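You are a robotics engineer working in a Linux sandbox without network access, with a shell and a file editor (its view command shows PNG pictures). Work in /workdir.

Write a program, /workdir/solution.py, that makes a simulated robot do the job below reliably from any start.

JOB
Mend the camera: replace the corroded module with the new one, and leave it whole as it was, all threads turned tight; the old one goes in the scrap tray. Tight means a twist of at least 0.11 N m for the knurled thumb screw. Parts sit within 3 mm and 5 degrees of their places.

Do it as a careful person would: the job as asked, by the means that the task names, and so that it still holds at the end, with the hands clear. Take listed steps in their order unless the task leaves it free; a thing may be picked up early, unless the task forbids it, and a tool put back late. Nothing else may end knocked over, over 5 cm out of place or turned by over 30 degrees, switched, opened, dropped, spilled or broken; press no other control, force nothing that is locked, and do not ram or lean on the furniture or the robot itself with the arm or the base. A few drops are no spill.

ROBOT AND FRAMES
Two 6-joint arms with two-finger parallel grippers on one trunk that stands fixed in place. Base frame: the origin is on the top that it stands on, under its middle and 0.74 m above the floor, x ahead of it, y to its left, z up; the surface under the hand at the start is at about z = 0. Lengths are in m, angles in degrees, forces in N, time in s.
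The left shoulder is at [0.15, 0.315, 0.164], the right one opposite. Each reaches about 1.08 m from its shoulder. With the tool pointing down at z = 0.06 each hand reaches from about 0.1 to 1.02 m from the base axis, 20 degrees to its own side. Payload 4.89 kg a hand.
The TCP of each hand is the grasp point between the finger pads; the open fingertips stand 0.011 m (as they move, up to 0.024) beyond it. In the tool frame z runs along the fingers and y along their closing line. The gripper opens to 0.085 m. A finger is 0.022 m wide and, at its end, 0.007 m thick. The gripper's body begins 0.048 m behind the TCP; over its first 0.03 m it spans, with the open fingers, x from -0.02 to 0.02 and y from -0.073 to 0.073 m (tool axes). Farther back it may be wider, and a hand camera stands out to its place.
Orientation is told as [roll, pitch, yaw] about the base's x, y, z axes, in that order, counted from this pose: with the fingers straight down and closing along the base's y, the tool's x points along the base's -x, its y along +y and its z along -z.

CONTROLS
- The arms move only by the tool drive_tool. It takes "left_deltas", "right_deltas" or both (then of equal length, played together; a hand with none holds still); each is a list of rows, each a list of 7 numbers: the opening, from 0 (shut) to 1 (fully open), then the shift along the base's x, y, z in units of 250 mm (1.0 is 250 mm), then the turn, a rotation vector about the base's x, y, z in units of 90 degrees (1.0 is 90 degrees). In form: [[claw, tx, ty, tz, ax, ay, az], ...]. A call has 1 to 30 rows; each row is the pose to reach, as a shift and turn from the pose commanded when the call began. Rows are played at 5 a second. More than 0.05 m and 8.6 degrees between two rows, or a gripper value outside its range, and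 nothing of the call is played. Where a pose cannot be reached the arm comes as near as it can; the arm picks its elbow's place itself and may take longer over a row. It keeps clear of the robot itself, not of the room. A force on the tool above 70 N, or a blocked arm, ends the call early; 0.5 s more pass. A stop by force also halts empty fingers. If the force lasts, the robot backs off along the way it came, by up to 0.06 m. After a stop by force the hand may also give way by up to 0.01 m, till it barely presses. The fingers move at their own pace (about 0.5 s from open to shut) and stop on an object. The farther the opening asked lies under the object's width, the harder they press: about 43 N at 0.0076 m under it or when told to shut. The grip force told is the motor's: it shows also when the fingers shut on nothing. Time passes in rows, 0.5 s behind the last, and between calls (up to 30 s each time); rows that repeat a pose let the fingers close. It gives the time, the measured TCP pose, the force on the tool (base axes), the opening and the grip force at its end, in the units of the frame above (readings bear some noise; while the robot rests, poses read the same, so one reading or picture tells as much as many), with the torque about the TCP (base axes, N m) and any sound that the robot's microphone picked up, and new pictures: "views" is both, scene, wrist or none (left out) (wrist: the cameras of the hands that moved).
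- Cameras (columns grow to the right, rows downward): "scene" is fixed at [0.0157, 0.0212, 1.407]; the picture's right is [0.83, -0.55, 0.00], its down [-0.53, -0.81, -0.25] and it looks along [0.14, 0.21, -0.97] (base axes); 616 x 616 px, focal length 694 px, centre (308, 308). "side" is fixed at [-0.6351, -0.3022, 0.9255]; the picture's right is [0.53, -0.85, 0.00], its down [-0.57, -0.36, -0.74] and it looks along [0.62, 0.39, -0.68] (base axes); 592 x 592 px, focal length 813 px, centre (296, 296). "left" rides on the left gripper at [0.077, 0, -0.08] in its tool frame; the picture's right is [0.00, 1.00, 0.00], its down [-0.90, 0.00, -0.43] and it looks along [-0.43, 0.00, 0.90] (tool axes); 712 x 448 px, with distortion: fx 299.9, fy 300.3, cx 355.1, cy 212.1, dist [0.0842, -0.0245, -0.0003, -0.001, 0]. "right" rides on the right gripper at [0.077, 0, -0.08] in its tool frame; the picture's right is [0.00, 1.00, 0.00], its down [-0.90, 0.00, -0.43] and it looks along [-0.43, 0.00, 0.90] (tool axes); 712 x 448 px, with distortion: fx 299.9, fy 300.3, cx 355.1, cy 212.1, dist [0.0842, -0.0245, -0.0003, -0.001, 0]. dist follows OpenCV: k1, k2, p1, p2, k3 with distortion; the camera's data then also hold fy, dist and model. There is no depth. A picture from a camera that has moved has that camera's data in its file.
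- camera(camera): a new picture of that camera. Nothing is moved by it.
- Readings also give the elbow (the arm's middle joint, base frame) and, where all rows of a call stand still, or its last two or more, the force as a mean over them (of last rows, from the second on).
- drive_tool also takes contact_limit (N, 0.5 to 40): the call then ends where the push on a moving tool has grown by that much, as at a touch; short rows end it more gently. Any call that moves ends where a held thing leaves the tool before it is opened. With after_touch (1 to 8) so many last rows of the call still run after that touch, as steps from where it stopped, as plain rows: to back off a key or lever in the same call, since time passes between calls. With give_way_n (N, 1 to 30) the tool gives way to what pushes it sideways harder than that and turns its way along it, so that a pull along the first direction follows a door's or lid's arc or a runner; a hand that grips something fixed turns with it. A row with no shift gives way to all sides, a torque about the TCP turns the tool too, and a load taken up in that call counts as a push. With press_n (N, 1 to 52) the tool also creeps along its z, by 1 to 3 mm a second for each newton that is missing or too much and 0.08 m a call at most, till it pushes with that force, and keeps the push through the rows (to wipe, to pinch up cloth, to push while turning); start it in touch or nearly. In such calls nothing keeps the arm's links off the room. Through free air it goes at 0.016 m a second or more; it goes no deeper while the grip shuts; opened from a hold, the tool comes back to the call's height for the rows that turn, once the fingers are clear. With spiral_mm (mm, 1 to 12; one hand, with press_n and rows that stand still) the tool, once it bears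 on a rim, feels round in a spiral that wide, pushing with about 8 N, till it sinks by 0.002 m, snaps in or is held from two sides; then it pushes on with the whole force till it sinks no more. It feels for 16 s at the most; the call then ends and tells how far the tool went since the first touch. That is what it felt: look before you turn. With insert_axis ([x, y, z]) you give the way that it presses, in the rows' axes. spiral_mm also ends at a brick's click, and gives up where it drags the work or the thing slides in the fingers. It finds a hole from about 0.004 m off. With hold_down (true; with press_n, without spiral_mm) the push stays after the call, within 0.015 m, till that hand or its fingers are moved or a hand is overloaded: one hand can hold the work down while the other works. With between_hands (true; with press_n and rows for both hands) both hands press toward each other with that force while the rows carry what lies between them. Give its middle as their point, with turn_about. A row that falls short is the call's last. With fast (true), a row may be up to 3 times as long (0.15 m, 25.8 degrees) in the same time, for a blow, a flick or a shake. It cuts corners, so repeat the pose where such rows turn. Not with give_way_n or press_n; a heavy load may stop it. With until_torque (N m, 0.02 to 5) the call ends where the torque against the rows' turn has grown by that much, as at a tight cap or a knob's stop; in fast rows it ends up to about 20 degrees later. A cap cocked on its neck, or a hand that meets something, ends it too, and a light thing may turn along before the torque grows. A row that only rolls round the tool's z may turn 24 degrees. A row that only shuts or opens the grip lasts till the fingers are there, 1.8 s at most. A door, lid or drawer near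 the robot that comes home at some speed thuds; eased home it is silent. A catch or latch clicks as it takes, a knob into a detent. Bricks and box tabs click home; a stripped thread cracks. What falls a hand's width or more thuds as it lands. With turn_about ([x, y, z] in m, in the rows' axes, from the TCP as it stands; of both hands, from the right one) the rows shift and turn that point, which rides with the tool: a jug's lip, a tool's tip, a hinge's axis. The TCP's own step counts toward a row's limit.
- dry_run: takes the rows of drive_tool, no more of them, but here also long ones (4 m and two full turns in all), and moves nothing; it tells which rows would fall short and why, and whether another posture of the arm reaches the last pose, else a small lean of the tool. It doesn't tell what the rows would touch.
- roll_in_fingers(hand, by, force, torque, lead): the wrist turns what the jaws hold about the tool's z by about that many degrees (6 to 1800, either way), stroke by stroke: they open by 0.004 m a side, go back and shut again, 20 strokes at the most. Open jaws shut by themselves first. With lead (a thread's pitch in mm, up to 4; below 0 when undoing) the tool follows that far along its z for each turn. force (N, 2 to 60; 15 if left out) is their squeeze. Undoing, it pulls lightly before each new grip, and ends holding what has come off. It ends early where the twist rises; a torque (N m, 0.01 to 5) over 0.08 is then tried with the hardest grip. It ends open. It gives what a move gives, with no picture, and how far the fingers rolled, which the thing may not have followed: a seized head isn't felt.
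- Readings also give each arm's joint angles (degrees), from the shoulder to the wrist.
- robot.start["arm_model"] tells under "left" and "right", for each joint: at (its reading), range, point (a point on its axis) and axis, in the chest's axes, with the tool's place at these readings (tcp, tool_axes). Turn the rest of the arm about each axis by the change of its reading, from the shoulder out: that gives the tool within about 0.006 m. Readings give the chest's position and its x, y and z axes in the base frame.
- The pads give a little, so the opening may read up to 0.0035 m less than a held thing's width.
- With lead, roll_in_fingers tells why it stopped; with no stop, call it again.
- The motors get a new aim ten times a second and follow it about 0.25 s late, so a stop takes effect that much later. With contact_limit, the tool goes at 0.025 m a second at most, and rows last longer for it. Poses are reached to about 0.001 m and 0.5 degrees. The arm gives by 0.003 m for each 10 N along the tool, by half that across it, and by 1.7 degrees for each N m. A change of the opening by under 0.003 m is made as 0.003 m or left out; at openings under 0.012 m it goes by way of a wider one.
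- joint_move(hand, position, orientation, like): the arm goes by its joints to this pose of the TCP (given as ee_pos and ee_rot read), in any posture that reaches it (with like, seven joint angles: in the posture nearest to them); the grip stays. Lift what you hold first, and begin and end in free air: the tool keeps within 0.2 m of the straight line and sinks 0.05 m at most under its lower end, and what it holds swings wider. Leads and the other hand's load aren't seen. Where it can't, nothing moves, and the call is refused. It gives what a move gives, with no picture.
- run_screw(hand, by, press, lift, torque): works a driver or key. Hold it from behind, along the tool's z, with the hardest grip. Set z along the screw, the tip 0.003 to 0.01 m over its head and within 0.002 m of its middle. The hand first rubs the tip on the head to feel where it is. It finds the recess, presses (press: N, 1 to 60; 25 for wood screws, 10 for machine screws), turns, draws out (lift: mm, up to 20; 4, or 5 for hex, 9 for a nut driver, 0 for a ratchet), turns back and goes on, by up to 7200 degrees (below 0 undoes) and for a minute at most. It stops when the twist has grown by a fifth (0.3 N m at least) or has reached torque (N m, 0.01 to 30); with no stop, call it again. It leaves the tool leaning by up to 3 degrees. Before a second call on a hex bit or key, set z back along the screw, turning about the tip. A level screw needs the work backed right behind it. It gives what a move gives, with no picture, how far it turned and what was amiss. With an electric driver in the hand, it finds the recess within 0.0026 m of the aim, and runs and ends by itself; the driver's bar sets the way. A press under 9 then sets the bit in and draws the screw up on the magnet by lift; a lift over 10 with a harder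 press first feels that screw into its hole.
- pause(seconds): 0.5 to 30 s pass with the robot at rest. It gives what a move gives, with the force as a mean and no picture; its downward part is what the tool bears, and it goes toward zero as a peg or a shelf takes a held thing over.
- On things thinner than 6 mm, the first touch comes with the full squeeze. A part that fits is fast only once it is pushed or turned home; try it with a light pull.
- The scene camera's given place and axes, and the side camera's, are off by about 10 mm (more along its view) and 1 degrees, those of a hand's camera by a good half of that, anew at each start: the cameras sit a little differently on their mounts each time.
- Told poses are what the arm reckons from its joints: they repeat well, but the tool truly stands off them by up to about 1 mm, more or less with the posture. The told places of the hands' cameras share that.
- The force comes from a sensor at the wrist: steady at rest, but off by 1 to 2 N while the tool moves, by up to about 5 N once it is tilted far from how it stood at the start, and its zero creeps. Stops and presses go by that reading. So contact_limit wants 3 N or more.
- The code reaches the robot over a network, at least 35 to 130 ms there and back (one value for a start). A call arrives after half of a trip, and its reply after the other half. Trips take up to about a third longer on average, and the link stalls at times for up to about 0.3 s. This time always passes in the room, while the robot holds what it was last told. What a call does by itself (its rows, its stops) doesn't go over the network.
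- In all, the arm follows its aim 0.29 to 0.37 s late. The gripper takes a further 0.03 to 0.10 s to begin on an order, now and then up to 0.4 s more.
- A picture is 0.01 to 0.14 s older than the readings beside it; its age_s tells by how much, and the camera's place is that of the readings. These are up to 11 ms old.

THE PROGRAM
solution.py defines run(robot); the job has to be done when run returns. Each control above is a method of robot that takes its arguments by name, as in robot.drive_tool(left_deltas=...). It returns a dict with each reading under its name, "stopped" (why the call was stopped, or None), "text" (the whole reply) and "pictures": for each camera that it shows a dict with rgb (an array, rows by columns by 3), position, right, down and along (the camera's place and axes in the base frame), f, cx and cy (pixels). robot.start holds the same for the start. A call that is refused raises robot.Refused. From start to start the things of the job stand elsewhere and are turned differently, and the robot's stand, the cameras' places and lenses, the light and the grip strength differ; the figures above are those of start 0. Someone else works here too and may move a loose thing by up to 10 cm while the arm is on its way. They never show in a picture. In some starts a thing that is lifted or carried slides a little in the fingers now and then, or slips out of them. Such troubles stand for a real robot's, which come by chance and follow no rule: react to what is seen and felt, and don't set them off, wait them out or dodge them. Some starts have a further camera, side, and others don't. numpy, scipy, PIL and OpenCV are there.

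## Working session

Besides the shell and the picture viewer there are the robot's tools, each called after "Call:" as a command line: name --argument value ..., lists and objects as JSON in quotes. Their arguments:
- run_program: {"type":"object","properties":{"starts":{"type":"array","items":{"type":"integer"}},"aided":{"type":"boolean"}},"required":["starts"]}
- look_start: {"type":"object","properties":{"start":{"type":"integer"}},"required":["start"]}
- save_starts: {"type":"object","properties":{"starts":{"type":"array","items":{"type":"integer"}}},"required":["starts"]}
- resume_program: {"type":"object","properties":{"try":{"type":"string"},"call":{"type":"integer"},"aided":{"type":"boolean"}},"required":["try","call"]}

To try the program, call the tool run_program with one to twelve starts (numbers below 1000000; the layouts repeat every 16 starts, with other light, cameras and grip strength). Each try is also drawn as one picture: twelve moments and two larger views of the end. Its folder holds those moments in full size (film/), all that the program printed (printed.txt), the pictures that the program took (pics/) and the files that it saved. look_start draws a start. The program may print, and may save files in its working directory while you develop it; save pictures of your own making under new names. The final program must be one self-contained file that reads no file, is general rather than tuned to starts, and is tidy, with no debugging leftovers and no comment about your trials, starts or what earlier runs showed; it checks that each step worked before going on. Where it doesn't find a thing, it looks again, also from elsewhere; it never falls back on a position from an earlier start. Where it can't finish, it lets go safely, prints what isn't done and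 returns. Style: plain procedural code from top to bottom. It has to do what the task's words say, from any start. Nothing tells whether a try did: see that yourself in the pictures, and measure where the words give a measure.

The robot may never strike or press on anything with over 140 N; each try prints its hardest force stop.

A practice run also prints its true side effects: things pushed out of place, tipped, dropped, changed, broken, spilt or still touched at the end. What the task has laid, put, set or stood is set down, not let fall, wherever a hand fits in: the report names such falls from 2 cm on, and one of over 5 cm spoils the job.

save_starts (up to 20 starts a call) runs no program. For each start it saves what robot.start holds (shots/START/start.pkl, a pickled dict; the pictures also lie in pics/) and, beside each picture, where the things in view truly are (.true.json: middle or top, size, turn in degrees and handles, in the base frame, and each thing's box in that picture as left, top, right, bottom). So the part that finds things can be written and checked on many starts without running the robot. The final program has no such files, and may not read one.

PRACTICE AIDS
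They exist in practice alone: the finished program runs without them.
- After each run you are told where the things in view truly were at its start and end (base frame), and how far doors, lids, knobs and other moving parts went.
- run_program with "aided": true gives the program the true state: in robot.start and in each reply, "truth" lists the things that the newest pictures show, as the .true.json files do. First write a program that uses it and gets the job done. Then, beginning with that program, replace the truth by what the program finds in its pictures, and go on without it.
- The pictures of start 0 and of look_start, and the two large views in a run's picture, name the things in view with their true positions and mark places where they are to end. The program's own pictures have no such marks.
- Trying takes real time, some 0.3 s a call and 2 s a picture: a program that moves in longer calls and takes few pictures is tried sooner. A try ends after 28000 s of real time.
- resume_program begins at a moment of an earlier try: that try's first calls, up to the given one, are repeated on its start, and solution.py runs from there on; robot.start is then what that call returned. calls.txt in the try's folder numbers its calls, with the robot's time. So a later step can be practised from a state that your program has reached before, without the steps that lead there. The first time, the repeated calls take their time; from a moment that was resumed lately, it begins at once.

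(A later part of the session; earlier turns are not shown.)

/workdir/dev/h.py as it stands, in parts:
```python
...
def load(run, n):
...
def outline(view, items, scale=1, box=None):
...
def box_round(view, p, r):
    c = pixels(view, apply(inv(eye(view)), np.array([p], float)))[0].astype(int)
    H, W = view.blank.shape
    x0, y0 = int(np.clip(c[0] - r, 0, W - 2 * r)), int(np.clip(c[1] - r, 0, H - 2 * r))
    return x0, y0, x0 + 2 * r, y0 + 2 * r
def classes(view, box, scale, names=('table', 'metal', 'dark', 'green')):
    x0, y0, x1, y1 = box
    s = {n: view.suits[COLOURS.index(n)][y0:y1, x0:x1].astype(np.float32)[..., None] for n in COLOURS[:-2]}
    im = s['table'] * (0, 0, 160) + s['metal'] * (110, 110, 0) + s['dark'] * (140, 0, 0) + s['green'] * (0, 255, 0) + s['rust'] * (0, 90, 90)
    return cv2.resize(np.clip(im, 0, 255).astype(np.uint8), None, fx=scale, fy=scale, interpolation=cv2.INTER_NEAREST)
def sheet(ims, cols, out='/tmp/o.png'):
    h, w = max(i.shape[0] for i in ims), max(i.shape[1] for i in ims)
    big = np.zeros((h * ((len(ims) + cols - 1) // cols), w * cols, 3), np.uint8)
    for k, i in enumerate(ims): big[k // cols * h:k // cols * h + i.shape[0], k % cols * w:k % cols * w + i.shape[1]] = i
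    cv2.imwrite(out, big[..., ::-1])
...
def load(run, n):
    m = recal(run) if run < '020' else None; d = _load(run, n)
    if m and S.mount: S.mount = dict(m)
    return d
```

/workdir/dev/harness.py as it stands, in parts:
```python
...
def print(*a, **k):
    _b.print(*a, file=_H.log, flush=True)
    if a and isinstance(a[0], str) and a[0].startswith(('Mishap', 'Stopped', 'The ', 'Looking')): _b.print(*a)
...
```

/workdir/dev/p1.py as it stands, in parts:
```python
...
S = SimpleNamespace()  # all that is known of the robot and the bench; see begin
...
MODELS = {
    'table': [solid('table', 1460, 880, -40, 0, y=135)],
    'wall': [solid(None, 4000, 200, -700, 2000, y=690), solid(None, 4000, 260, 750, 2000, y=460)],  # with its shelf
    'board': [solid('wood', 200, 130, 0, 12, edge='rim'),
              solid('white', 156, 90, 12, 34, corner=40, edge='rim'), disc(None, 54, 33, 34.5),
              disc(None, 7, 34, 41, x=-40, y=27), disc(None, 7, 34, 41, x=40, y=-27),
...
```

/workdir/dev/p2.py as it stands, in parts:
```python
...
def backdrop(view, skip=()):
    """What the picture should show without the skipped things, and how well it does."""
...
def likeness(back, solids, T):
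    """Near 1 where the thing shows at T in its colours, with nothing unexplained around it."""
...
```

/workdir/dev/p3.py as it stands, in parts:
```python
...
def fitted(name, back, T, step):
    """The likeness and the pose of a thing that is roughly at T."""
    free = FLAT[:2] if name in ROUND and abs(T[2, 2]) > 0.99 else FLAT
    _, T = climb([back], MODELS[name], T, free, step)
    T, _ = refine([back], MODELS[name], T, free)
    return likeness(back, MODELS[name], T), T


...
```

```bash
cd /workdir; cat dev/p1.py
```

```text
"""Mend the dome camera: open it, scrap the corroded module, plug in the new one, close it up.

Poses are 4 x 4 matrices in the base frame, lengths are in m (in mm where things are described),
angles in degrees. Every thing is described by a few solids, which serve both to find it in
pictures and to keep the arms off it.
"""
from itertools import islice, product
from types import SimpleNamespace

import cv2
import numpy as np
from numpy.linalg import inv, norm
from scipy.optimize import least_squares
from scipy.spatial.transform import Rotation

S = SimpleNamespace()  # all that is known of the robot and the bench; see begin
UP = np.array([0.0, 0.0, 1.0])


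class Trouble(Exception):
    """A step did not work."""


# ---------------------------------------------------------------- poses

def pose(xyz=(0, 0, 0), yaw=0, pitch=0, roll=0):
    T = np.eye(4)
    T[:3, :3] = Rotation.from_euler('xyz', (roll, pitch, yaw), degrees=True).as_matrix()
    T[:3, 3] = xyz
    return T


def apply(T, points):
    return np.asarray(points) @ T[:3, :3].T + T[:3, 3]


def nudged(T, shift=(0, 0, 0), turn=(0, 0, 0)):
    """T, shifted and turned (a rotation vector) about its own origin, in the base's axes."""
    T = T.copy()
    T[:3, :3] = Rotation.from_rotvec(turn, degrees=True).as_matrix() @ T[:3, :3]
    T[:3, 3] += shift
    return T


def difference(A, B):
    """The shift and the turn that lead from A to B."""
    return B[:3, 3] - A[:3, 3], Rotation.from_matrix(B[:3, :3] @ A[:3, :3].T).as_rotvec(degrees=True)


def close(A, B, distance, angle):
    shift, turn = difference(A, B)
    return norm(shift) < distance and norm(turn) < angle


def yaw_of(T):
    return np.degrees(np.arctan2(T[1, 0], T[0, 0]))


def wrapped(angle, period=360):
    return (angle + period / 2) % period - period / 2


def backed(tool, distance):
    tool = tool.copy()
    tool[:3, 3] -= distance * tool[:3, 2]
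    return tool


FINGERS_DOWN = pose(pitch=180)


# ---------------------------------------------------------------- the things

def solid(colour, length, width, low, high, x=0, y=0, corner=0, edge=None, frame=np.eye(4)):
    """An upright box with rounded corners. edge: its 'rim' or its 'outline' shows crisply."""
    half, corner = np.array([length, width, high - low]) / 2000, corner / 1000
    place = frame @ pose(np.array([x, y, (low + high) / 2]) / 1000)
    arc = np.radians(np.linspace(0, 90, 11 if corner else 1))
    quarter = half[:2] - corner + corner * np.c_[np.cos(arc), np.sin(arc)]
    rim = np.unique(np.vstack([quarter * (i, j) for i in (1, -1) for j in (1, -1)]).round(7), axis=0)
    points = apply(place, np.vstack([np.c_[rim, np.full(len(rim), z)] for z in (half[2], -half[2])]))
    edge = {None: None, 'rim': points[:len(rim)], 'outline': points}[edge]
    return SimpleNamespace(colour=colour, half=half, corner=corner, place=place, points=points, edge=edge)


def disc(colour, diameter, low, high, **more):
    return solid(colour, diameter, diameter, low, high, corner=diameter / 2, **more)


def tapered(colour, *profile):
    """A round solid with these (diameter, height) from the bottom up."""
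    whole = disc(colour, profile[0][0], profile[0][1], profile[-1][1])
    whole.points = whole.edge = np.vstack([disc(colour, size, z, z, edge='rim').edge for size, z in profile])
    return whole


def placed(solids, T):
    return [SimpleNamespace(**{**vars(s), 'place': T @ s.place, 'points': apply(T, s.points),
                               'edge': None if s.edge is None else apply(T, s.edge)}) for s in solids]


def module(colour):
    return [solid('any', 17.5, 7.5, -21, -15), solid('green', 30, 30, -15, -13, edge='outline'),
            solid(colour, 30, 30, -13, 2.5, edge='outline'), disc('dark', 13, 2.5, 21, edge='outline')]


SCREWS = {'left thumb screw': -0.062, 'right thumb screw': 0.062}
HEAD, PITCH, THREAD = 0.016, 0.0007, 6.3 * 360
MODELS = {
    'table': [solid('table', 1460, 880, -40, 0, y=135)],
    'wall': [solid(None, 4000, 200, -700, 2000, y=690), solid(None, 4000, 260, 750, 2000, y=460)],  # with its shelf
    'board': [solid('wood', 200, 130, 0, 12, edge='rim'),
              solid('white', 156, 90, 12, 34, corner=40, edge='rim'), disc(None, 54, 33, 34.5),
              disc(None, 7, 34, 41, x=-40, y=27), disc(None, 7, 34, 41, x=40, y=-27),
              solid('any', 17, 14, 12, 30, y=51), solid(None, 16, 42, 0, 24, x=3, y=80, corner=7),
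              solid(None, 64, 12, 0, 7, frame=pose((0.036, 0.106, 0), 18))]
             + [disc('any', 13, 12, 15, x=x, y=y) for x in (-88, 88) for y in (-53, 53)],
    'holders': [solid('wood', 100, 34, 0, 18, x=-210, y=-33), solid('any', 146, 24, 0, 5, x=-210, y=-33),
                solid('dark', 50, 40, 0, 12, x=190, y=-33), solid('any', 96, 24, 0, 5, x=190, y=-33)],
    **{name: [disc('metal', 16, 4, 15, edge='outline'), disc('any', 8.5, 0, 4), disc('any', 4, -14, 0, edge='outline')]
       for name in SCREWS},
    'cover': [solid('white', 156, 90, 0, 8, corner=40, edge='rim'),
              disc(None, 58, 8, 35), disc(None, 55, 35, 46), disc(None, 42, 46, 55),
              disc(None, 6.6, 8, 8.1, x=-40, y=27, edge='rim'), disc(None, 6.6, 8, 8.1, x=40, y=-27, edge='rim')],
    'shroud': [tapered('dark', (50, 0), (50, 22), (45.5, 36)), disc('hollow', 40.5, 36, 36.1, edge='rim'),
               disc('hollow', 45, -0.1, 0, edge='rim')],
    'ring': [disc('green', 38, 0, 9.6, edge='outline'), disc(None, 33, 9.6, 9.7),
             disc(None, 14.8, 9.7, 9.8, edge='rim'), disc(None, 14.8, -0.1, 0, edge='rim')],
    'old module': module('rust'),
    'new module': module('metal'),
    'tray': [solid('red', 130, 100, 0, 4, corner=6)]
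            + [solid('red', 3, 100, 0, 25, x=x) for x in (-63.5, 63.5)]
            + [solid('red', 130, 3, 0, 25, y=y) for y in (-48.5, 48.5)],
    'leaflet': [solid('any', 420, 2, 0, 297, frame=pose((0, -0.0965, 0), roll=-26.8)),
                solid('any', 420, 2, 0, 272, frame=pose((0, 0.0965, 0), roll=12.6))],
    'unseen': [solid(None, 1200, 460, 0, 265, y=360)],
    'stand': [disc(None, 100, 0, 45), solid(None, 190, 56, 45, 102, x=-35),
              disc(None, 38, 0, 900, frame=pose((-0.006, 0, 0.1), pitch=-12.4)),
              disc(None, 152, 0, 100, x=60, y=420), disc(None, 152, 0, 100, x=60, y=-420)],
}
MODULES, ROUND = ('old module', 'new module'), ('shroud', 'ring', *SCREWS)
BERTH = {'table': 0.0005, 'wall': 0.03, 'leaflet': 0.008, 'unseen': 0.01, 'stand': 0.008}
SEATS = {'cover': 0.034, 'shroud': 0.028, 'ring': 0.048, 'old module': 0.045, 'new module': 0.045,
         **{name: 0.042 for name in SCREWS}}


def corners_of(name, T):
    return apply(T, np.vstack([s.points for s in MODELS[name]]))


def seat(name):
    rise = PITCH * np.clip(S.undone.get(name, 0), 0, THREAD) / 360
    return S.things['board'] @ pose((SCREWS.get(name, 0), 0, SEATS[name] + rise))


def seated(name):
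    return name in SEATS and name in S.things and close(S.things[name], seat(name), 0.003, 181)


# ---------------------------------------------------------------- the arms

SIDES = {'left': 1, 'right': -1}
UPPER_ARM, FOREARM, OFFSET, WRIST = 0.425, 0.392, 0.134, (0.127, 0.1, 0.242)
JOINT_RANGE = np.array([(-166, 166), (-91, 108), (8, 161), (-62, 269), (-166, 166), (-172, 172)])
OWN_BERTHS = (0.028, 0.022, 0.033)
FLANGE = np.array([(*apply(pose(yaw=turn), (0.075, 0, -0.11)), 0.036) for turn in range(0, 360, 15)])
OPEN = 0.085


def other(hand):
    return 'right' if hand == 'left' else 'left'


def measured(hand):
    roll, pitch, yaw = S.reply[hand + '_ee_rot']
    return pose(S.reply[hand + '_ee_pos'], yaw, pitch, roll) @ FINGERS_DOWN


def forward(hand, joints):
    """The tool's pose, and the links as (start, end, radius), from the foot out."""
    q1, q2, q4, q5, q6, q7 = np.radians(joints)
    s = SIDES[hand]
    out, aside = np.array([np.cos(q1), -s * np.sin(q1), 0]), np.array([-np.sin(q1), -s * np.cos(q1), 0])
    base = S.base[hand]
    elbow = base + UPPER_ARM * (np.sin(q2) * out + np.cos(q2) * UP)
    first = elbow + FOREARM * (np.sin(q2 + q4) * out + np.cos(q2 + q4) * UP) + (OFFSET - WRIST[0]) * aside
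    second = first + WRIST[0] * aside
    axis = np.cos(q2 + q4 - q5) * out - np.sin(q2 + q4 - q5) * UP
    third = second + WRIST[1] * axis
    z = np.cos(q6) * aside + s * np.sin(q6) * np.cross(axis, aside)
    x = -np.cos(q7) * axis - s * np.sin(q7) * np.cross(axis, z)
    T = np.eye(4)
    T[:3] = np.c_[x, np.cross(z, x), z, third + WRIST[2] * z]
    return T, [(base - 0.1 * UP, base, 0.062), (base, base + 0.15 * aside, 0.062),
               (base + 0.138 * aside, elbow + 0.138 * aside, 0.054), (elbow + 0.15 * aside, elbow, 0.062),
               (elbow, first, 0.042), (first - 0.015 * aside, second, 0.045),
               (second - 0.015 * axis, third, 0.045), (third - 0.015 * z, third + 0.11 * z, 0.041)]


def inverse(hand, T):
    """The joint angles for this pose of the tool, in the arm's present posture, or None."""
    mirror = np.array([1, SIDES[hand], 1])
    x, z = T[:3, 0] * mirror, T[:3, 2] * mirror
    wrist = (T[:3, 3] - S.base[hand]) * mirror - WRIST[2] * z
    if norm(wrist[:2]) < OFFSET + 0.02:
        return None
    heading = np.arctan2(wrist[1], wrist[0]) + np.arcsin(OFFSET / norm(wrist[:2]))
    out, aside = np.array([np.cos(heading), np.sin(heading), 0]), np.array([np.sin(heading), -np.cos(heading), 0])
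    square = np.cross(aside, z)
    if norm(square) < 0.25:
        return None
    axis = np.sign(S.reply[hand + '_joint angles'][5]) * square / norm(square)
    u, v = (wrist - WRIST[1] * axis) @ out, wrist[2] - WRIST[1] * axis[2]
    bend = (u * u + v * v - UPPER_ARM ** 2 - FOREARM ** 2) / (2 * UPPER_ARM * FOREARM)
    if abs(bend) > 1:
        return None
    q4 = np.arccos(bend)
    q2 = np.arctan2(u, v) - np.arctan2(FOREARM * np.sin(q4), UPPER_ARM + FOREARM * bend)
    joints = np.degrees([-heading, q2, q4, q2 + q4 + np.arctan2(axis[2], axis @ out),
                         np.arctan2(square @ axis, aside @ z), np.arctan2(-x @ np.cross(axis, z), -x @ axis)])
    joints[0], joints[3] = wrapped(joints[0]), wrapped(joints[3] - 105) + 105
    return joints if ((joints > JOINT_RANGE[:, 0]) & (joints < JOINT_RANGE[:, 1])).all() else None


def joints_now(hand):
    joints = inverse(hand, measured(hand))
    return np.delete(S.reply[hand + '_joint angles'], 2) if joints is None else joints


def fingertips(width):
    """How far the fingertips stand beyond the TCP at this opening."""
    return np.sqrt(0.057 ** 2 - (width / 2 - 0.0055) ** 2) - 0.0324


def hand_balls(width):
    """The gripper with its camera as balls (x, y, z, radius) in the tool's frame."""
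    tip, half = fingertips(width), width / 2
    finger = [(x, half + 0.0035 + 0.0005 * k, tip - 0.0035 - 0.006 * k, 0.0035 + 0.0005 * k)
              for x in (-0.0075, 0, 0.0075) for k in range(6)]
    finger += [(x, half + 0.013 + (0.045 - 0.7 * half) * k, tip - 0.046 - (0.024 + tip) * k, 0.013)
               for x in (-0.008, 0.008) for k in (0, 0.33, 0.66, 1)]
    body = [(0, y, z, 0.022) for y in (-0.025, 0, 0.025) for z in (-0.068, -0.088)]
    body += [(0, 0, -0.115, 0.039), (-0.038, 0, -0.088, 0.022), (-0.038, 0, -0.106, 0.022),
             (0.083, 0, -0.094, 0.02), (0.055, 0, -0.108, 0.01)]
    return np.vstack([finger, np.array(finger) * (1, -1, 1, 1), body])


def balls_along(start, end, radius):
    count = int(norm(np.subtract(end, start)) / max(0.6 * radius, 0.012)) + 2
    return np.c_[np.linspace(start, end, count), np.full(count, radius)]


def arm_balls(hand, joints, width, load=()):
    """Balls for each link and, last, for the gripper with its load."""
    T, links = forward(hand, joints)
    gripper = np.vstack([hand_balls(width), *load])
    return [balls_along(*link) for link in links] + [np.c_[apply(T, gripper[:, :3]), gripper[:, 3]]]


def carried(name, in_tool):
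    points = np.vstack([apply(in_tool, s.points[::1 + len(s.points) // 20]) for s in MODELS[name]])
    return [np.c_[points, np.full(len(points), 0.001)]]


# ---------------------------------------------------------------- keeping clear

def surroundings(hand, skip=()):
    """What this hand has to keep off. An arm that is still at work counts as parked."""
    names = [name for name in S.things if name not in skip]
    solids = [s for name in names for s in MODELS[name]]
    idle = other(hand)
    joints = joints_now(idle) if hand == S.hand else S.parked[idle]
    return SimpleNamespace(
        frames=np.array([inv(S.things[name] @ s.place)[:3] for name in names for s in MODELS[name]]),
        cores=np.array([s.half - (s.corner, s.corner, 0) for s in solids])[:, :, None],
        corners=np.array([s.corner for s in solids])[:, None],
        starts=np.cumsum([0] + [len(MODELS[name]) for name in names[:-1]]),
        berths=np.array([BERTH.get(name, 0) for name in names]),
        arm=np.vstack(arm_balls(idle, joints, OPEN)))


def distances(room, balls):
    """The distance of each ball from each thing, less the berth that the thing is given."""
    over = np.abs(room.frames[:, :, :3] @ balls[:, :3].T + room.frames[:, :, 3:]) - room.cores
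    flat = np.hypot(*np.maximum(over[:, :2], 0).swapaxes(0, 1)) + np.minimum(over[:, :2].max(1), 0) - room.corners
    gap = np.hypot(np.maximum(flat, 0), np.maximum(over[:, 2], 0)) + np.minimum(np.maximum(flat, over[:, 2]), 0)
    return np.minimum.reduceat(gap - balls[:, 3], room.starts) - room.berths[:, None]


def apart(first, second):
    squares = (first[:, :3] ** 2).sum(1)[:, None] + (second[:, :3] ** 2).sum(1) - 2 * first[:, :3] @ second[:, :3].T
    return (np.sqrt(np.abs(squares)) - first[:, 3:] - second[:, 3]).min()


def gaps(room, hand, joints, width, load=()):
    """The room left to each thing, to the other arm and to the arm itself."""
    links = arm_balls(hand, joints, width, load)
    moving, outer = np.vstack(links[2:]), np.vstack(links[5:])
    own = min(apart(links[8][:len(links[8]) - sum(map(len, load))], FLANGE + (*S.base[hand], 0)),
              *(apart(outer, links[k]) - berth for k, berth in enumerate(OWN_BERTHS)))
    return np.r_[distances(room, moving).min(1), apart(moving, room.arm) - 0.035 - S.caution, own - S.caution,
                 apart(links[8], links[4]) - 0.013]


def crowding(room, hand, T, width, load=()):
    """0 where the arm has plenty of room in this pose, more where it has little, inf where it has none.

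    With no opening given, the pose is only aimed at, to push, and only the robot itself can be in its way.
    """
    joints = inverse(hand, T)
    if joints is None or any(norm(T[:3, 3] - place) < 0.08 for place in S.dead_ends[hand]):
        return np.inf
    left = gaps(room, hand, joints, width, load) if width else gaps(room, hand, joints, OPEN / 2)[-3:]
    return np.exp(-left / 0.012).sum() if left.min() > 0 else np.inf


def choose(options, skip=(), hands=None, most=60):
    """The first hand that can do any of the options (cost, checks, result), its best result and what that costs.

    The checks are (pose, opening, load) for each pose that the hand has to take.
    """
    options = sorted(options, key=lambda option: option[0])
    for hand in hands or S.hands:
        room, now, known, found = surroundings(hand, skip), joints_now(hand), {}, []
        for cost, checks, result in options:
            for T, width, load in checks:
                key = (T.round(6).tobytes(), width, len(load))
                if key not in known:
                    known[key] = crowding(room, hand, T, width, load)
                cost += known[key]
                if cost == np.inf:
                    break
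            else:
                way = np.array([now] + [inverse(hand, check[0]) for check in checks])
                found.append((cost + np.abs(np.diff(way, axis=0)).max(1).sum() / 400, result))
                if len(found) == most:
                    break
        if found:
            cost, result = min(found, key=lambda entry: entry[0])
            return hand, result, cost
    return None, None, np.inf


def between(hand, start, end):
    """Joint angles on the straight way from start to end, about 1 cm and 3 degrees apart."""
    reach = norm(forward(hand, start)[0][:3, 3] - forward(hand, end)[0][:3, 3])
    return np.linspace(start, end, int(max(reach / 0.01, np.abs(end - start).max() / 3)) + 2)


def detours(hand, start, end, clear):
    """Ways from start to end that may be clear: over the top, back as the arm came, then by trees of random stops."""
    yield [start, end]
    for height in np.arange(0.02, 0.13, 0.02):
        above = [inverse(hand, nudged(forward(hand, joints)[0], height * UP)) for joints in (start, end)]
        if all(joints is not None for joints in above):
            yield [start, *above, end]
    trees = [[start]], [[end]]
    for stop in S.trail[hand][:-13:-1]:
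        if clear(trees[0][-1][-1], stop):
            trees[0].append(trees[0][-1] + [stop])
            yield trees[0][-1] + [end]
    for attempt in range(4000):
        own, far = trees[attempt % 2], trees[1 - attempt % 2]
        branch = own[S.random.integers(len(own))]
        T, size = forward(hand, branch[-1])[0], S.random.uniform(0.1, 1)
        upright = np.degrees(np.cross(T[:3, 2], -UP)) * S.random.uniform()
        stop = inverse(hand, nudged(T, size * S.random.normal((0, 0, 0.04), 0.1),
                                    size * (upright + S.random.normal(0, 50) * UP)))
        if stop is not None and clear(branch[-1], stop):
            own.append(branch + [stop])
            way = own[-1] + min(far, key=lambda branch: norm((branch[-1] - stop) * (1, 1, 1, 0.5, 0.5, 0.1)))[::-1]
            yield way[::-1] if attempt % 2 else way


def route(hand, start, end, width, load):
    """Stops in joint space, with a clear straight way from each to the next."""
    room, known = surroundings(hand), {}
    need = np.minimum.reduce([gaps(room, hand, joints, width, load) for joints in (start, end)])
    need = np.minimum(need - 0.002, 0.008)

    def clear(first, second):
        key = frozenset((first.tobytes(), second.tobytes()))
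        if key not in known:
            way = S.random.permutation(between(hand, first, second))
            known[key] = all((gaps(room, hand, joints, width, load) > need).all() for joints in way)
        return known[key]

    for way in detours(hand, start, end, clear):
        if all(map(clear, way, way[1:])):
            stops = [0]
            while stops[-1] < len(way) - 1:
                stops.append(next(k for k in range(len(way) - 1, 0, -1) if clear(way[stops[-1]], way[k])))
            return [way[k] for k in stops]
    place = forward(hand, end)[0][:3, 3]
    if 'board' in S.things and norm((place - S.things['board'][:3, 3])[:2]) > 0.15:
        S.dead_ends[hand].append(place)
    raise Trouble('there is no clear way for the %s arm' % hand)
```

```bash
cd /workdir; cat dev/h.py; cat dev/harness.py; cat dev/log.sh; ls runs | tail -5; ls runs/046* | head -20
```

```text
"""offline helpers: load a saved picture + state"""
import sys, pickle, glob, time, json
exec(open('/workdir/dev/p1.py').read() + open('/workdir/dev/p2.py').read() + open('/workdir/dev/p3.py').read())
np.set_printoptions(precision=3, suppress=True, linewidth=200)
def load(run, n):
    d = pickle.load(open(glob.glob('/workdir/runs/%s/**/v%03d.pkl' % (run, n), recursive=True)[0], 'rb'))
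    for k in list(vars(S)): delattr(S, k)
    for k, v in d['S'].items(): setattr(S, k, v)
    S.held = SimpleNamespace(**S.held) if S.held else None; S.caution = getattr(S, 'caution', 0); S.bad_grips = getattr(S, 'bad_grips', []); S.dead_ends = getattr(S, 'dead_ends', {'left': [], 'right': []})
    if 'holder' in S.things: S.things['holders'] = S.things.pop('holder'); S.things.pop('cradle', None)
    d['view'] = view_of(d['pic'], d['cam'])
    d['T'] = {}
    for t in d['truth'] or []: d['T'].setdefault(t['name'], t)
    return d
PAL = np.array([(60,90,140),(200,150,80),(255,255,255),(40,40,40),(150,150,150),(0,200,0),(255,0,0),(160,80,0),(255,0,255),(0,0,0)], np.uint8)
def outline(view, items, scale=1, box=None):
    im = np.clip(view.rgb, 0, 255).astype(np.uint8)
    x0, y0, x1, y1 = box or (0, 0, im.shape[1], im.shape[0])
    im = cv2.resize(np.ascontiguousarray(im[y0:y1, x0:x1]), None, fx=scale, fy=scale, interpolation=cv2.INTER_CUBIC)
    for solids, T, col in items:
        for s in solids:
            P = apply(inv(eye(view)) @ T, s.points)
            if P[:, 2].min() < 0.01: continue
            h = cv2.convexHull(pixels(view, P).astype(np.float32))[:, 0]
            cv2.polylines(im, [np.round(((h - (x0, y0) + 0.5) * scale - 0.5) * 16).astype(np.int32)], True, col, 1, cv2.LINE_AA, 4)
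    return im
def box_round(view, p, r):
    c = pixels(view, apply(inv(eye(view)), np.array([p], float)))[0].astype(int)
    H, W = view.blank.shape
    x0, y0 = int(np.clip(c[0] - r, 0, W - 2 * r)), int(np.clip(c[1] - r, 0, H - 2 * r))
    return x0, y0, x0 + 2 * r, y0 + 2 * r
def classes(view, box, scale, names=('table', 'metal', 'dark', 'green')):
    x0, y0, x1, y1 = box
    s = {n: view.suits[COLOURS.index(n)][y0:y1, x0:x1].astype(np.float32)[..., None] for n in COLOURS[:-2]}
    im = s['table'] * (0, 0, 160) + s['metal'] * (110, 110, 0) + s['dark'] * (140, 0, 0) + s['green'] * (0, 255, 0) + s['rust'] * (0, 90, 90)
    return cv2.resize(np.clip(im, 0, 255).astype(np.uint8), None, fx=scale, fy=scale, interpolation=cv2.INTER_NEAREST)
def sheet(ims, cols, out='/tmp/o.png'):
    h, w = max(i.shape[0] for i in ims), max(i.shape[1] for i in ims)
    big = np.zeros((h * ((len(ims) + cols - 1) // cols), w * cols, 3), np.uint8)
    for k, i in enumerate(ims): big[k // cols * h:k // cols * h + i.shape[0], k % cols * w:k % cols * w + i.shape[1]] = i
    cv2.imwrite(out, big[..., ::-1])
_load, _CAL = load, {}
def recal(run, verbose=False):
    """the mount of the near hand's camera, fitted anew with the present models"""
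    if run not in _CAL:
        views = []
        for n in range(1, 12):
            d = _load(run, n)
            if 'survey_board' not in d['who']: break
            views.append(d['view']); t = d['T'].get('dome cover') or t
        _load(run, len(views) + 1); S.things = {k: v for k, v in S.things.items()}; old = S.things['board']
        names, solids = assembly(); backs = [backdrop(v, names) for v in views]
        T, share = refine(backs, solids, old, FLAT, [old] * len(backs))
        _CAL[run] = dict(S.mount)
        if verbose:
            felt = pickle.load(open('/workdir/runs/%s/s05.pkl' % run, 'rb'))[0]['boards'][views[0].camera]
            print(run, len(views), 'share %.2f' % share, 'old-felt', np.round((old - felt)[:2, 3] * 1000, 1), 'new-felt', np.round((T - felt)[:2, 3] * 1000, 1), '%.2f' % difference(felt, T)[1][2], 'truth-felt', np.round((t['centre'] - felt[:3, 3])[:2] * 1000, 1))
    return _CAL[run]
def load(run, n):
    m = recal(run) if run < '020' else None; d = _load(run, n)
    if m and S.mount: S.mount = dict(m)
    return d


# ======== practice harness (never part of the final file)
import pickle as _pk, time as _tm, traceback as _tb
_DROPS = {}
_H = SimpleNamespace(held=None, when=None, drops=0, step_drops=0, n=0, truth={}, all=[], calls=0, log=open('log.txt', 'w'))
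import builtins as _b
def print(*a, **k):
    _b.print(*a, file=_H.log, flush=True)
    if a and isinstance(a[0], str) and a[0].startswith(('Mishap', 'Stopped', 'The ', 'Looking')): _b.print(*a)
def _fmt(T):
    return '%s z(%s) y%.1f' % (np.round(T[:3, 3] * 1000, 1), np.round(T[:3, 2], 3), yaw_of(T))
class _Proxy:
    def __init__(s, r): s.r = r; s.start = r.start; s.Refused = r.Refused
    def camera(s, camera):
        r = s.r.camera(camera=camera); _H.n += 1; _H.calls += 1
        _H.truth = {}; _H.all = r.get('truth') or []
        for t in r.get('truth') or []: _H.truth.setdefault(t['name'], t)
        st = {k: v for k, v in vars(S).items() if k not in ('robot', 'first_views', 'reply', 'held')}
        st['held'] = dict(vars(S.held)) if S.held else None
        st['reply'] = {k: v for k, v in S.reply.items() if k not in ('pictures', 'truth')}
        who = [f.name for f in _tb.extract_stack() if f.name not in ('wrap', '<lambda>')][-6:-2]
        _pk.dump(dict(pic=r['pictures'][camera], cam=camera, S=st, truth=r.get('truth'), who=who), open('v%03d.pkl' % _H.n, 'wb'))
        print('  c%d pic v%03d' % (_H.calls, _H.n), camera, who[-2:])
        return r
    def drive_tool(s, **k):
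        h = S.hand; names = [f.name for f in _tb.extract_stack()]
        if S.held is not None and S.held is not _H.held:
            _H.held = S.held; _H.when = _H.rng.choice(['lift', 'go', 'lower'], p=[.35, .4, .25]) if _H.rng.random() < _DROPS.get(S.held.name, 0) and _H.drops < _DROPS.get('most', 4) and _H.step_drops < 1 else None
        stage = 'lift' if names[-5:-3] == ['pick', 'straight'] else 'go' if 'carry_to' in names else 'lower' if 'lower' in names else None
        if S.held is not None and _H.when and stage == _H.when:
            rows = k[h + '_deltas']; at = int(_H.rng.integers(max(len(rows) - 1, 1))); grip = rows[0][0]; _H.when = None; _H.drops += 1; _H.step_drops += 1
            k[h + '_deltas'] = [list(x) if i < at else [min((S.held.width + 0.007) / OPEN, 1)] + list(x[1:]) for i, x in enumerate(rows[:at + 2])]
            s.r.drive_tool(**k); _H.calls += 1
            r = s.r.drive_tool(**{h + '_deltas': [[grip, 0, 0, 0, 0, 0, 0]] * 2}); r = dict(r); r['stopped'] = 'emulated'
            _b.print('  DROP', S.held.name, stage); print('  DROP', S.held.name, stage, at, len(rows), 'board xyz', np.round((inv(S.things['board']) @ pose(r[h + '_ee_pos']))[:3, 3] * 1000))
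        else: r = s.r.drive_tool(**k)
        _H.calls += 1
        std = ('t:', 'left_', 'right_', 'chest', 'left joints', 'right joints', 'stops so far')
        ex = [l.split('; the commanded')[0][:230] for l in r['text'].split('\n') if not l.startswith(std)]
        who = [f.name for f in _tb.extract_stack() if f.name not in ('play', 'follow', 'drive_tool', 'wrap')][-3:]
        print('   c%d %.0f %s' % (_H.calls, r['t'], h[0]), '>'.join(who), len(k[h + '_deltas']), r[h + '_ee_pos'], r[h + '_ee_rot'], 'F', r[h + '_force'], 'Tz', r[h + '_torque'][2], 'w', r[h + '_gripper_width'], ' | '.join(ex))
        return r
_NAMES = {'cover': ('dome cover', 0.0275), 'shroud': ('lens shroud', 0.018), 'ring': ('infrared lamp ring', 0.005), 'old module': ('corroded module', 0), 'new module': ('new module', 0), 'tray': ('scrap', 0.004), 'leaflet': ('leaflet', 0.133), **{n: ('knurled thumb screw', 0.0005) for n in SCREWS}}
def _err(name, T):
    t = min([t for t in _H.all if t['name'] == _NAMES[name][0]], key=lambda t: norm(T[:3, 3] - t.get('centre', t.get('top'))), default=None)
    if not t: return 'no truth'
    return 'err %s truth %s yaw %s tilt %s' % (np.round((apply(T, (0, 0, _NAMES[name][1])) - t.get('centre', t.get('top'))) * 1000, 1), t.get('centre'), t['yaw'], t.get('tilt'))
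def _watch(name, after):
    f = globals()[name]
    def wrap(*a, **k):
        t = _tm.process_time(); r = f(*a, **k); after(r, a, _tm.process_time() - t); return r
    globals()[name] = wrap
_watch('fitted', lambda r, a, t: print('  FIT', a[0], 'like %.2f' % r[0], _fmt(r[1]), 'moved', np.round(difference(a[2], r[1])[0] * 1000, 1), np.round(difference(a[2], r[1])[1], 1), _err(a[0], r[1])))
_watch('refine', lambda r, a, t: len(a) > 4 and a[4] and print('  CAL', len(a[0]), 'share %.2f' % r[1], _fmt(r[0]), [np.round(x * k, 2) for x, k in zip(difference(np.eye(4), S.mount.get(S.hand, np.eye(4))), (1000, 1))], _err('cover', r[0] @ pose((0, 0, .034))), '%.1fs' % t))
_watch('survey_table', lambda r, a, t: print('  TABLE', '%.1fs' % t, *['\n     %s %s %s' % (n, _fmt(S.things[n]), _err(n, S.things[n])) for n in ('leaflet', 'tray', 'new module') if n in S.things]))
_watch('plan', lambda r, a, t: print('  PLAN none') if r is None else print('  PLAN', a, r[0], 'lean', r[1].lean, 'w', r[1].width, r[3], 'board xy', np.round((inv(S.things['board']) @ r[2])[:3, 3] * 1000), '%.1fs' % t))
_watch('locate', lambda r, a, t: print('  LOCATE none') if r[1] is None else print('  LOCATE', a[0], 'sure %.2f' % r[0], _fmt(r[1]), 'tilt %.0f' % np.degrees(np.arccos(np.clip(r[1][2, 2], -1, 1))), 'board', np.round((inv(S.things['board']) @ r[1])[:3, 3] * 1000), _err(a[0], r[1]), '%.1fs' % t))
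_check_hold = check_hold
def check_hold(view, finely):
    before = held_pose(); _check_hold(view, finely); d = difference(before, held_pose())
    print('  HOLD', S.held.name, finely, np.round(d[0] * 1000, 1), np.round(d[1], 1), 'was', _err(S.held.name, before).split(' truth')[0], 'now', _err(S.held.name, held_pose()), 'own yaw %.1f' % yaw_of(held_pose()))
_watch('ease_in', lambda r, a, t: print('  EASED %.1f' % (r * 1000)))
_watch('plug_in', lambda r, a, t: print('  PLUGGED %.1f' % (r * 1000)))
_watch('press_cover', lambda r, a, t: print('  PRESSED %.1f' % (1000 * apply(measured(S.hand), (0, 0, fingertips(opening())))[2] - 42)))
_watch('route', lambda r, a, t: t > 1 and print('  ROUTE', len(r), '%.1fs' % t))
_watch('feel_screw', lambda r, a, t: print('  FELT', _fmt(S.things['board'])))
_watch('swing_round', lambda r, a, t: print('  SWING', r[0], len(r[1])))
_run, _attempt, _job, _begin = run, attempt, job, begin
_H.step = 0
def attempt(action, *a):
    r = _attempt(action, *a); _H.step += 1; _H.step_drops = 0
    st = {k: v for k, v in vars(S).items() if k not in ('robot', 'first_views', 'reply')}
    _pk.dump((st, _H.step, _H.calls, _H.n), open('s%02d.pkl' % _H.step, 'wb')); print('  STEP', _H.step, 'call', _H.calls)
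    return r
def job():
    return _job()[_H.step:]
def begin(robot):
    if '_RESUME' not in globals(): return _begin(robot)
    import base64, zlib
    st, _H.step, _H.calls, _H.n = min((_pk.loads(zlib.decompress(base64.b64decode(x))) for x in _RESUME), key=lambda e: sum(norm(e[0]['aim'][h][:3, 3] - robot.start[h + '_ee_pos']) for h in SIDES))
    robot.start.setdefault('pictures', {})
    vars(S).update(_DEFAULTS); vars(S).update(st); S.robot, S.reply = robot, robot.start
_DEFAULTS = {'bad_grips': [], 'snapped': False}
def run(robot):
    _H.rng = np.random.default_rng(int(robot.start['pictures']['scene']['rgb'].sum()) if robot.start.get('pictures') else 1)
    _run(_Proxy(robot))
#!/bin/bash
# log.sh RUN FROMSTEP TOSTEP : compact log between steps
awk -v a="$2" -v b="$3" '/STEP/{s=$2} (s+0>=a && s+0<b)' /workdir/runs/$1/log.txt | sed -E 's/ head pan,tilt: \[[^]]*\]( \|)?//; s/stopped in row ([0-9]+) \((left|right) hand\): the force on the tool changed.*/TOUCH r\1/; s/; the commanded pose.*//; s/attempt>//; s/shift_by>straight/shift/; s/, /,/g; s/the (left|right) tool went since the first touch/went/; s/ \((left|right) hand\)//' | cut -c1-${4:-210}
046_start122
046_start123
046_start124
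046_start126
046_start127
runs/046_start113:
calls.txt
film
film.png
log.txt
pics
printed.txt
s01.pkl
s02.pkl
s03.pkl
s04.pkl
s05.pkl
s06.pkl
s07.pkl
s08.pkl
s09.pkl
s10.pkl
s11.pkl
s12.pkl
s13.pkl
```

```bash
cd /workdir; dev/log.sh 046_start119 8 12 250 | grep -v "^   c" | head -50; cat > /tmp/a.py <<'E'
exec(open('/workdir/dev/h.py').read())
ims=[]
for n in (24,28):
    d=load('046_start119',n); v=d['view']; T=S.things['new module']
    b=box_round(v,T[:3,3],110)
    back=backdrop(v,('new module',))
    like,T2=fitted('new module',back,T,0.003)
    print(like, likeness(back,MODELS['new module'],T))
    ims+= [outline(v,[(MODELS['new module'],T,(255,0,0)),(MODELS['new module'],T2,(0,255,0))],2,b), classes(v,b,2), cv2.resize((back.known[b[1]:b[3],b[0]:b[2],None]*np.ones(3)*255).astype(np.uint8),None,fx=2,fy=2)]
sheet(ims,3)
E
python3 /tmp/a.py
```

```text
  STEP 8 call 161
Done: take off the ring
  c163 pic v020 right ['look_again','look_at']
  FIT tray like 0.93 [ 448.4 -313.8    0. ] z([0. 0. 1.]) y129.5 moved [ 0.  -0.4  0. ] [0. 0. 0.] err [-0.6  0.2  0. ] truth None yaw -51.0 tilt None
  PLAN ('old module','tray') right lean 0 w 0.03 tray board xy [189. 127.  25.] 0.1s
  c171 pic v021 right ['bring','shift_part']
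  HOLD old module False [0. 0. 0.] [0. 0. 0.] was err [-0.2  0.   0.1] now err [-0.2  0.   0.1] truth [0.449,-0.314,0.103] yaw -15.0 tilt 0 own yaw -15.1
  FIT tray like 0.97 [ 448.8 -313.8    0. ] z([0. 0. 1.]) y129.5 moved [0.4 0.  0. ] [0. 0. 0.] err [-0.2  0.2  0. ] truth None yaw -51.0 tilt None
  c176 pic v022 right ['bring','shift_part']
  FIT old module like 0.78 [ 448.4 -313.9   25. ] z([0. 0. 1.]) y-15.8 moved [-0.7  0.1  0. ] [ 0.   0.  -0.8] err [-0.6  0.1 -0. ] truth [0.449,-0.314,0.025] yaw -15.0 tilt 0
  STEP 9 call 176
Done: scrap the old module
  c178 pic v023 right ['look_again','look_at']
  FIT new module like 0.83 [ 174.9 -393.9   15. ] z([ 0.656 -0.754  0.   ]) y-49.0 moved [-0.3 -0.6  0. ] [ 0.  -0.   1.4] err [-0.1 -0.9  0. ] truth [0.175,-0.393,0.015] yaw -48.0 tilt 90
  PLAN ('new module','seat') right lean 60 w 0.013 stage board xy [ 243. -135.   21.] 1.3s
  c180 pic v024 right ['attempt','bring']
  FIT new module like 0.35 [ 173.3 -392.6   15. ] z([ 0.674 -0.739  0.   ]) y-47.6 moved [-1.6  1.3  0. ] [-0.  -0.   1.3] err [-1.7  0.4  0. ] truth [0.175,-0.393,0.015] yaw -48.0 tilt 90
  FIT new module like 0.57 [ 280.5 -128.    15. ] z([ 0.902 -0.432  0.   ]) y-25.6 moved [0. 0. 0.] [0. 0. 0.] err [105.5 265.    0. ] truth [0.175,-0.393,0.015] yaw -48.0 tilt 90
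  c182 pic v025 right ['examine','look_at']
  c186 pic v026 right ['examine','look_at']
  c188 pic v027 right ['examine','look_at']
  LOCATE new module sure 0.80 [ 174.7 -393.8   14.4] z([ 0.655 -0.755  0.018]) y-90.2 tilt 89 board [  52. -123.   14.] err [-0.3 -0.8 -0.6] truth [0.175,-0.393,0.015] yaw -48.0 tilt 90 1.9s
  PLAN ('new module','seat') right lean 60 w 0.013 stage board xy [ 243. -135.   21.] 1.4s
  c192 pic v028 right ['attempt','bring']
  FIT new module like 0.33 [ 173.8 -392.5   15. ] z([ 0.664 -0.748 -0.   ]) y-89.5 moved [-0.9  1.3  0. ] [ 0.  -0.   0.6] err [-1.2  0.5 -0. ] truth [0.175,-0.393,0.015] yaw -48.0 tilt 90
  c194 pic v029 right ['examine','look_at']
  c198 pic v030 right ['examine','look_at']
  c200 pic v031 right ['examine','look_at']
  LOCATE new module sure 0.79 [ 174.3 -393.9   14.1] z([ 0.647 -0.763  0.   ]) y-138.7 tilt 90 board [  52. -123.   14.] err [-0.7 -0.9 -0.9] truth [0.175,-0.393,0.015] yaw -48.0 tilt 90 1.8s
  PLAN ('new module','seat') right lean 60 w 0.013 stage board xy [ 243. -135.   21.] 1.3s
  c204 pic v032 right ['attempt','bring']
  FIT new module like 0.34 [ 173.4 -392.4   15. ] z([ 0.659 -0.752 -0.   ]) y-121.4 moved [-0.8  1.5  0. ] [-0. -0.  1.] err [-1.6  0.6 -0. ] truth [0.175,-0.393,0.015] yaw -48.0 tilt 90
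  c206 pic v033 right ['examine','look_at']
  c210 pic v034 right ['examine','look_at']
  c212 pic v035 right ['examine','look_at']
  LOCATE new module sure 0.78 [ 174.6 -393.8   14.6] z([ 0.65  -0.76  -0.004]) y-154.7 tilt 90 board [  52. -123.   15.] err [-0.4 -0.8 -0.4] truth [0.175,-0.393,0.015] yaw -48.0 tilt 90 1.9s
  PLAN ('new module','seat') right lean 60 w 0.013 stage board xy [ 243. -135.   21.] 1.5s
  c216 pic v036 right ['attempt','bring']
  FIT new module like 0.33 [ 173.8 -392.4   15. ] z([ 0.662 -0.75  -0.   ]) y10.9 moved [-0.8  1.4  0. ] [ 0.  -0.   0.9] err [-1.2  0.6  0. ] truth [0.175,-0.393,0.015] yaw -48.0 tilt 90
  FIT new module like 0.46 [ 300.5 -125.8   15. ] z([-0.775 -0.632  0.   ]) y-140.8 moved [ 0. -2.  0.] [ 0.   0.  -0.7] err [125.5 267.2   0. ] truth [0.175,-0.393,0.015] yaw -48.0 tilt 90
  c218 pic v037 right ['examine','look_at']
  c222 pic v038 right ['examine','look_at']
  c224 pic v039 right ['examine','look_at']
  LOCATE new module sure 0.77 [ 174.5 -393.7   14.2] z([ 0.654 -0.757 -0.001]) y38.7 tilt 90 board [  52. -123.   14.] err [-0.5 -0.7 -0.8] truth [0.175,-0.393,0.015] yaw -48.0 tilt 90 1.9s
  PLAN ('new module','seat') right lean 60 w 0.013 stage board xy [ 243. -135.   21.] 1.3s
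  c228 pic v040 right ['attempt','bring']
  FIT new module like 0.32 [ 173.2 -392.3   15. ] z([ 0.675 -0.738  0.   ]) y-138.0 moved [-1.4  1.4  0. ] [0.  0.  1.6] err [-1.8  0.7  0. ] truth [0.175,-0.393,0.015] yaw -48.0 tilt 90
  c230 pic v041 right ['examine','look_at']
  c235 pic v042 right ['examine','look_at']
  c237 pic v043 right ['examine','look_at']
0.3539048041933257 0.3298293101802114
0.3329297220546432 0.3261541804664414
```

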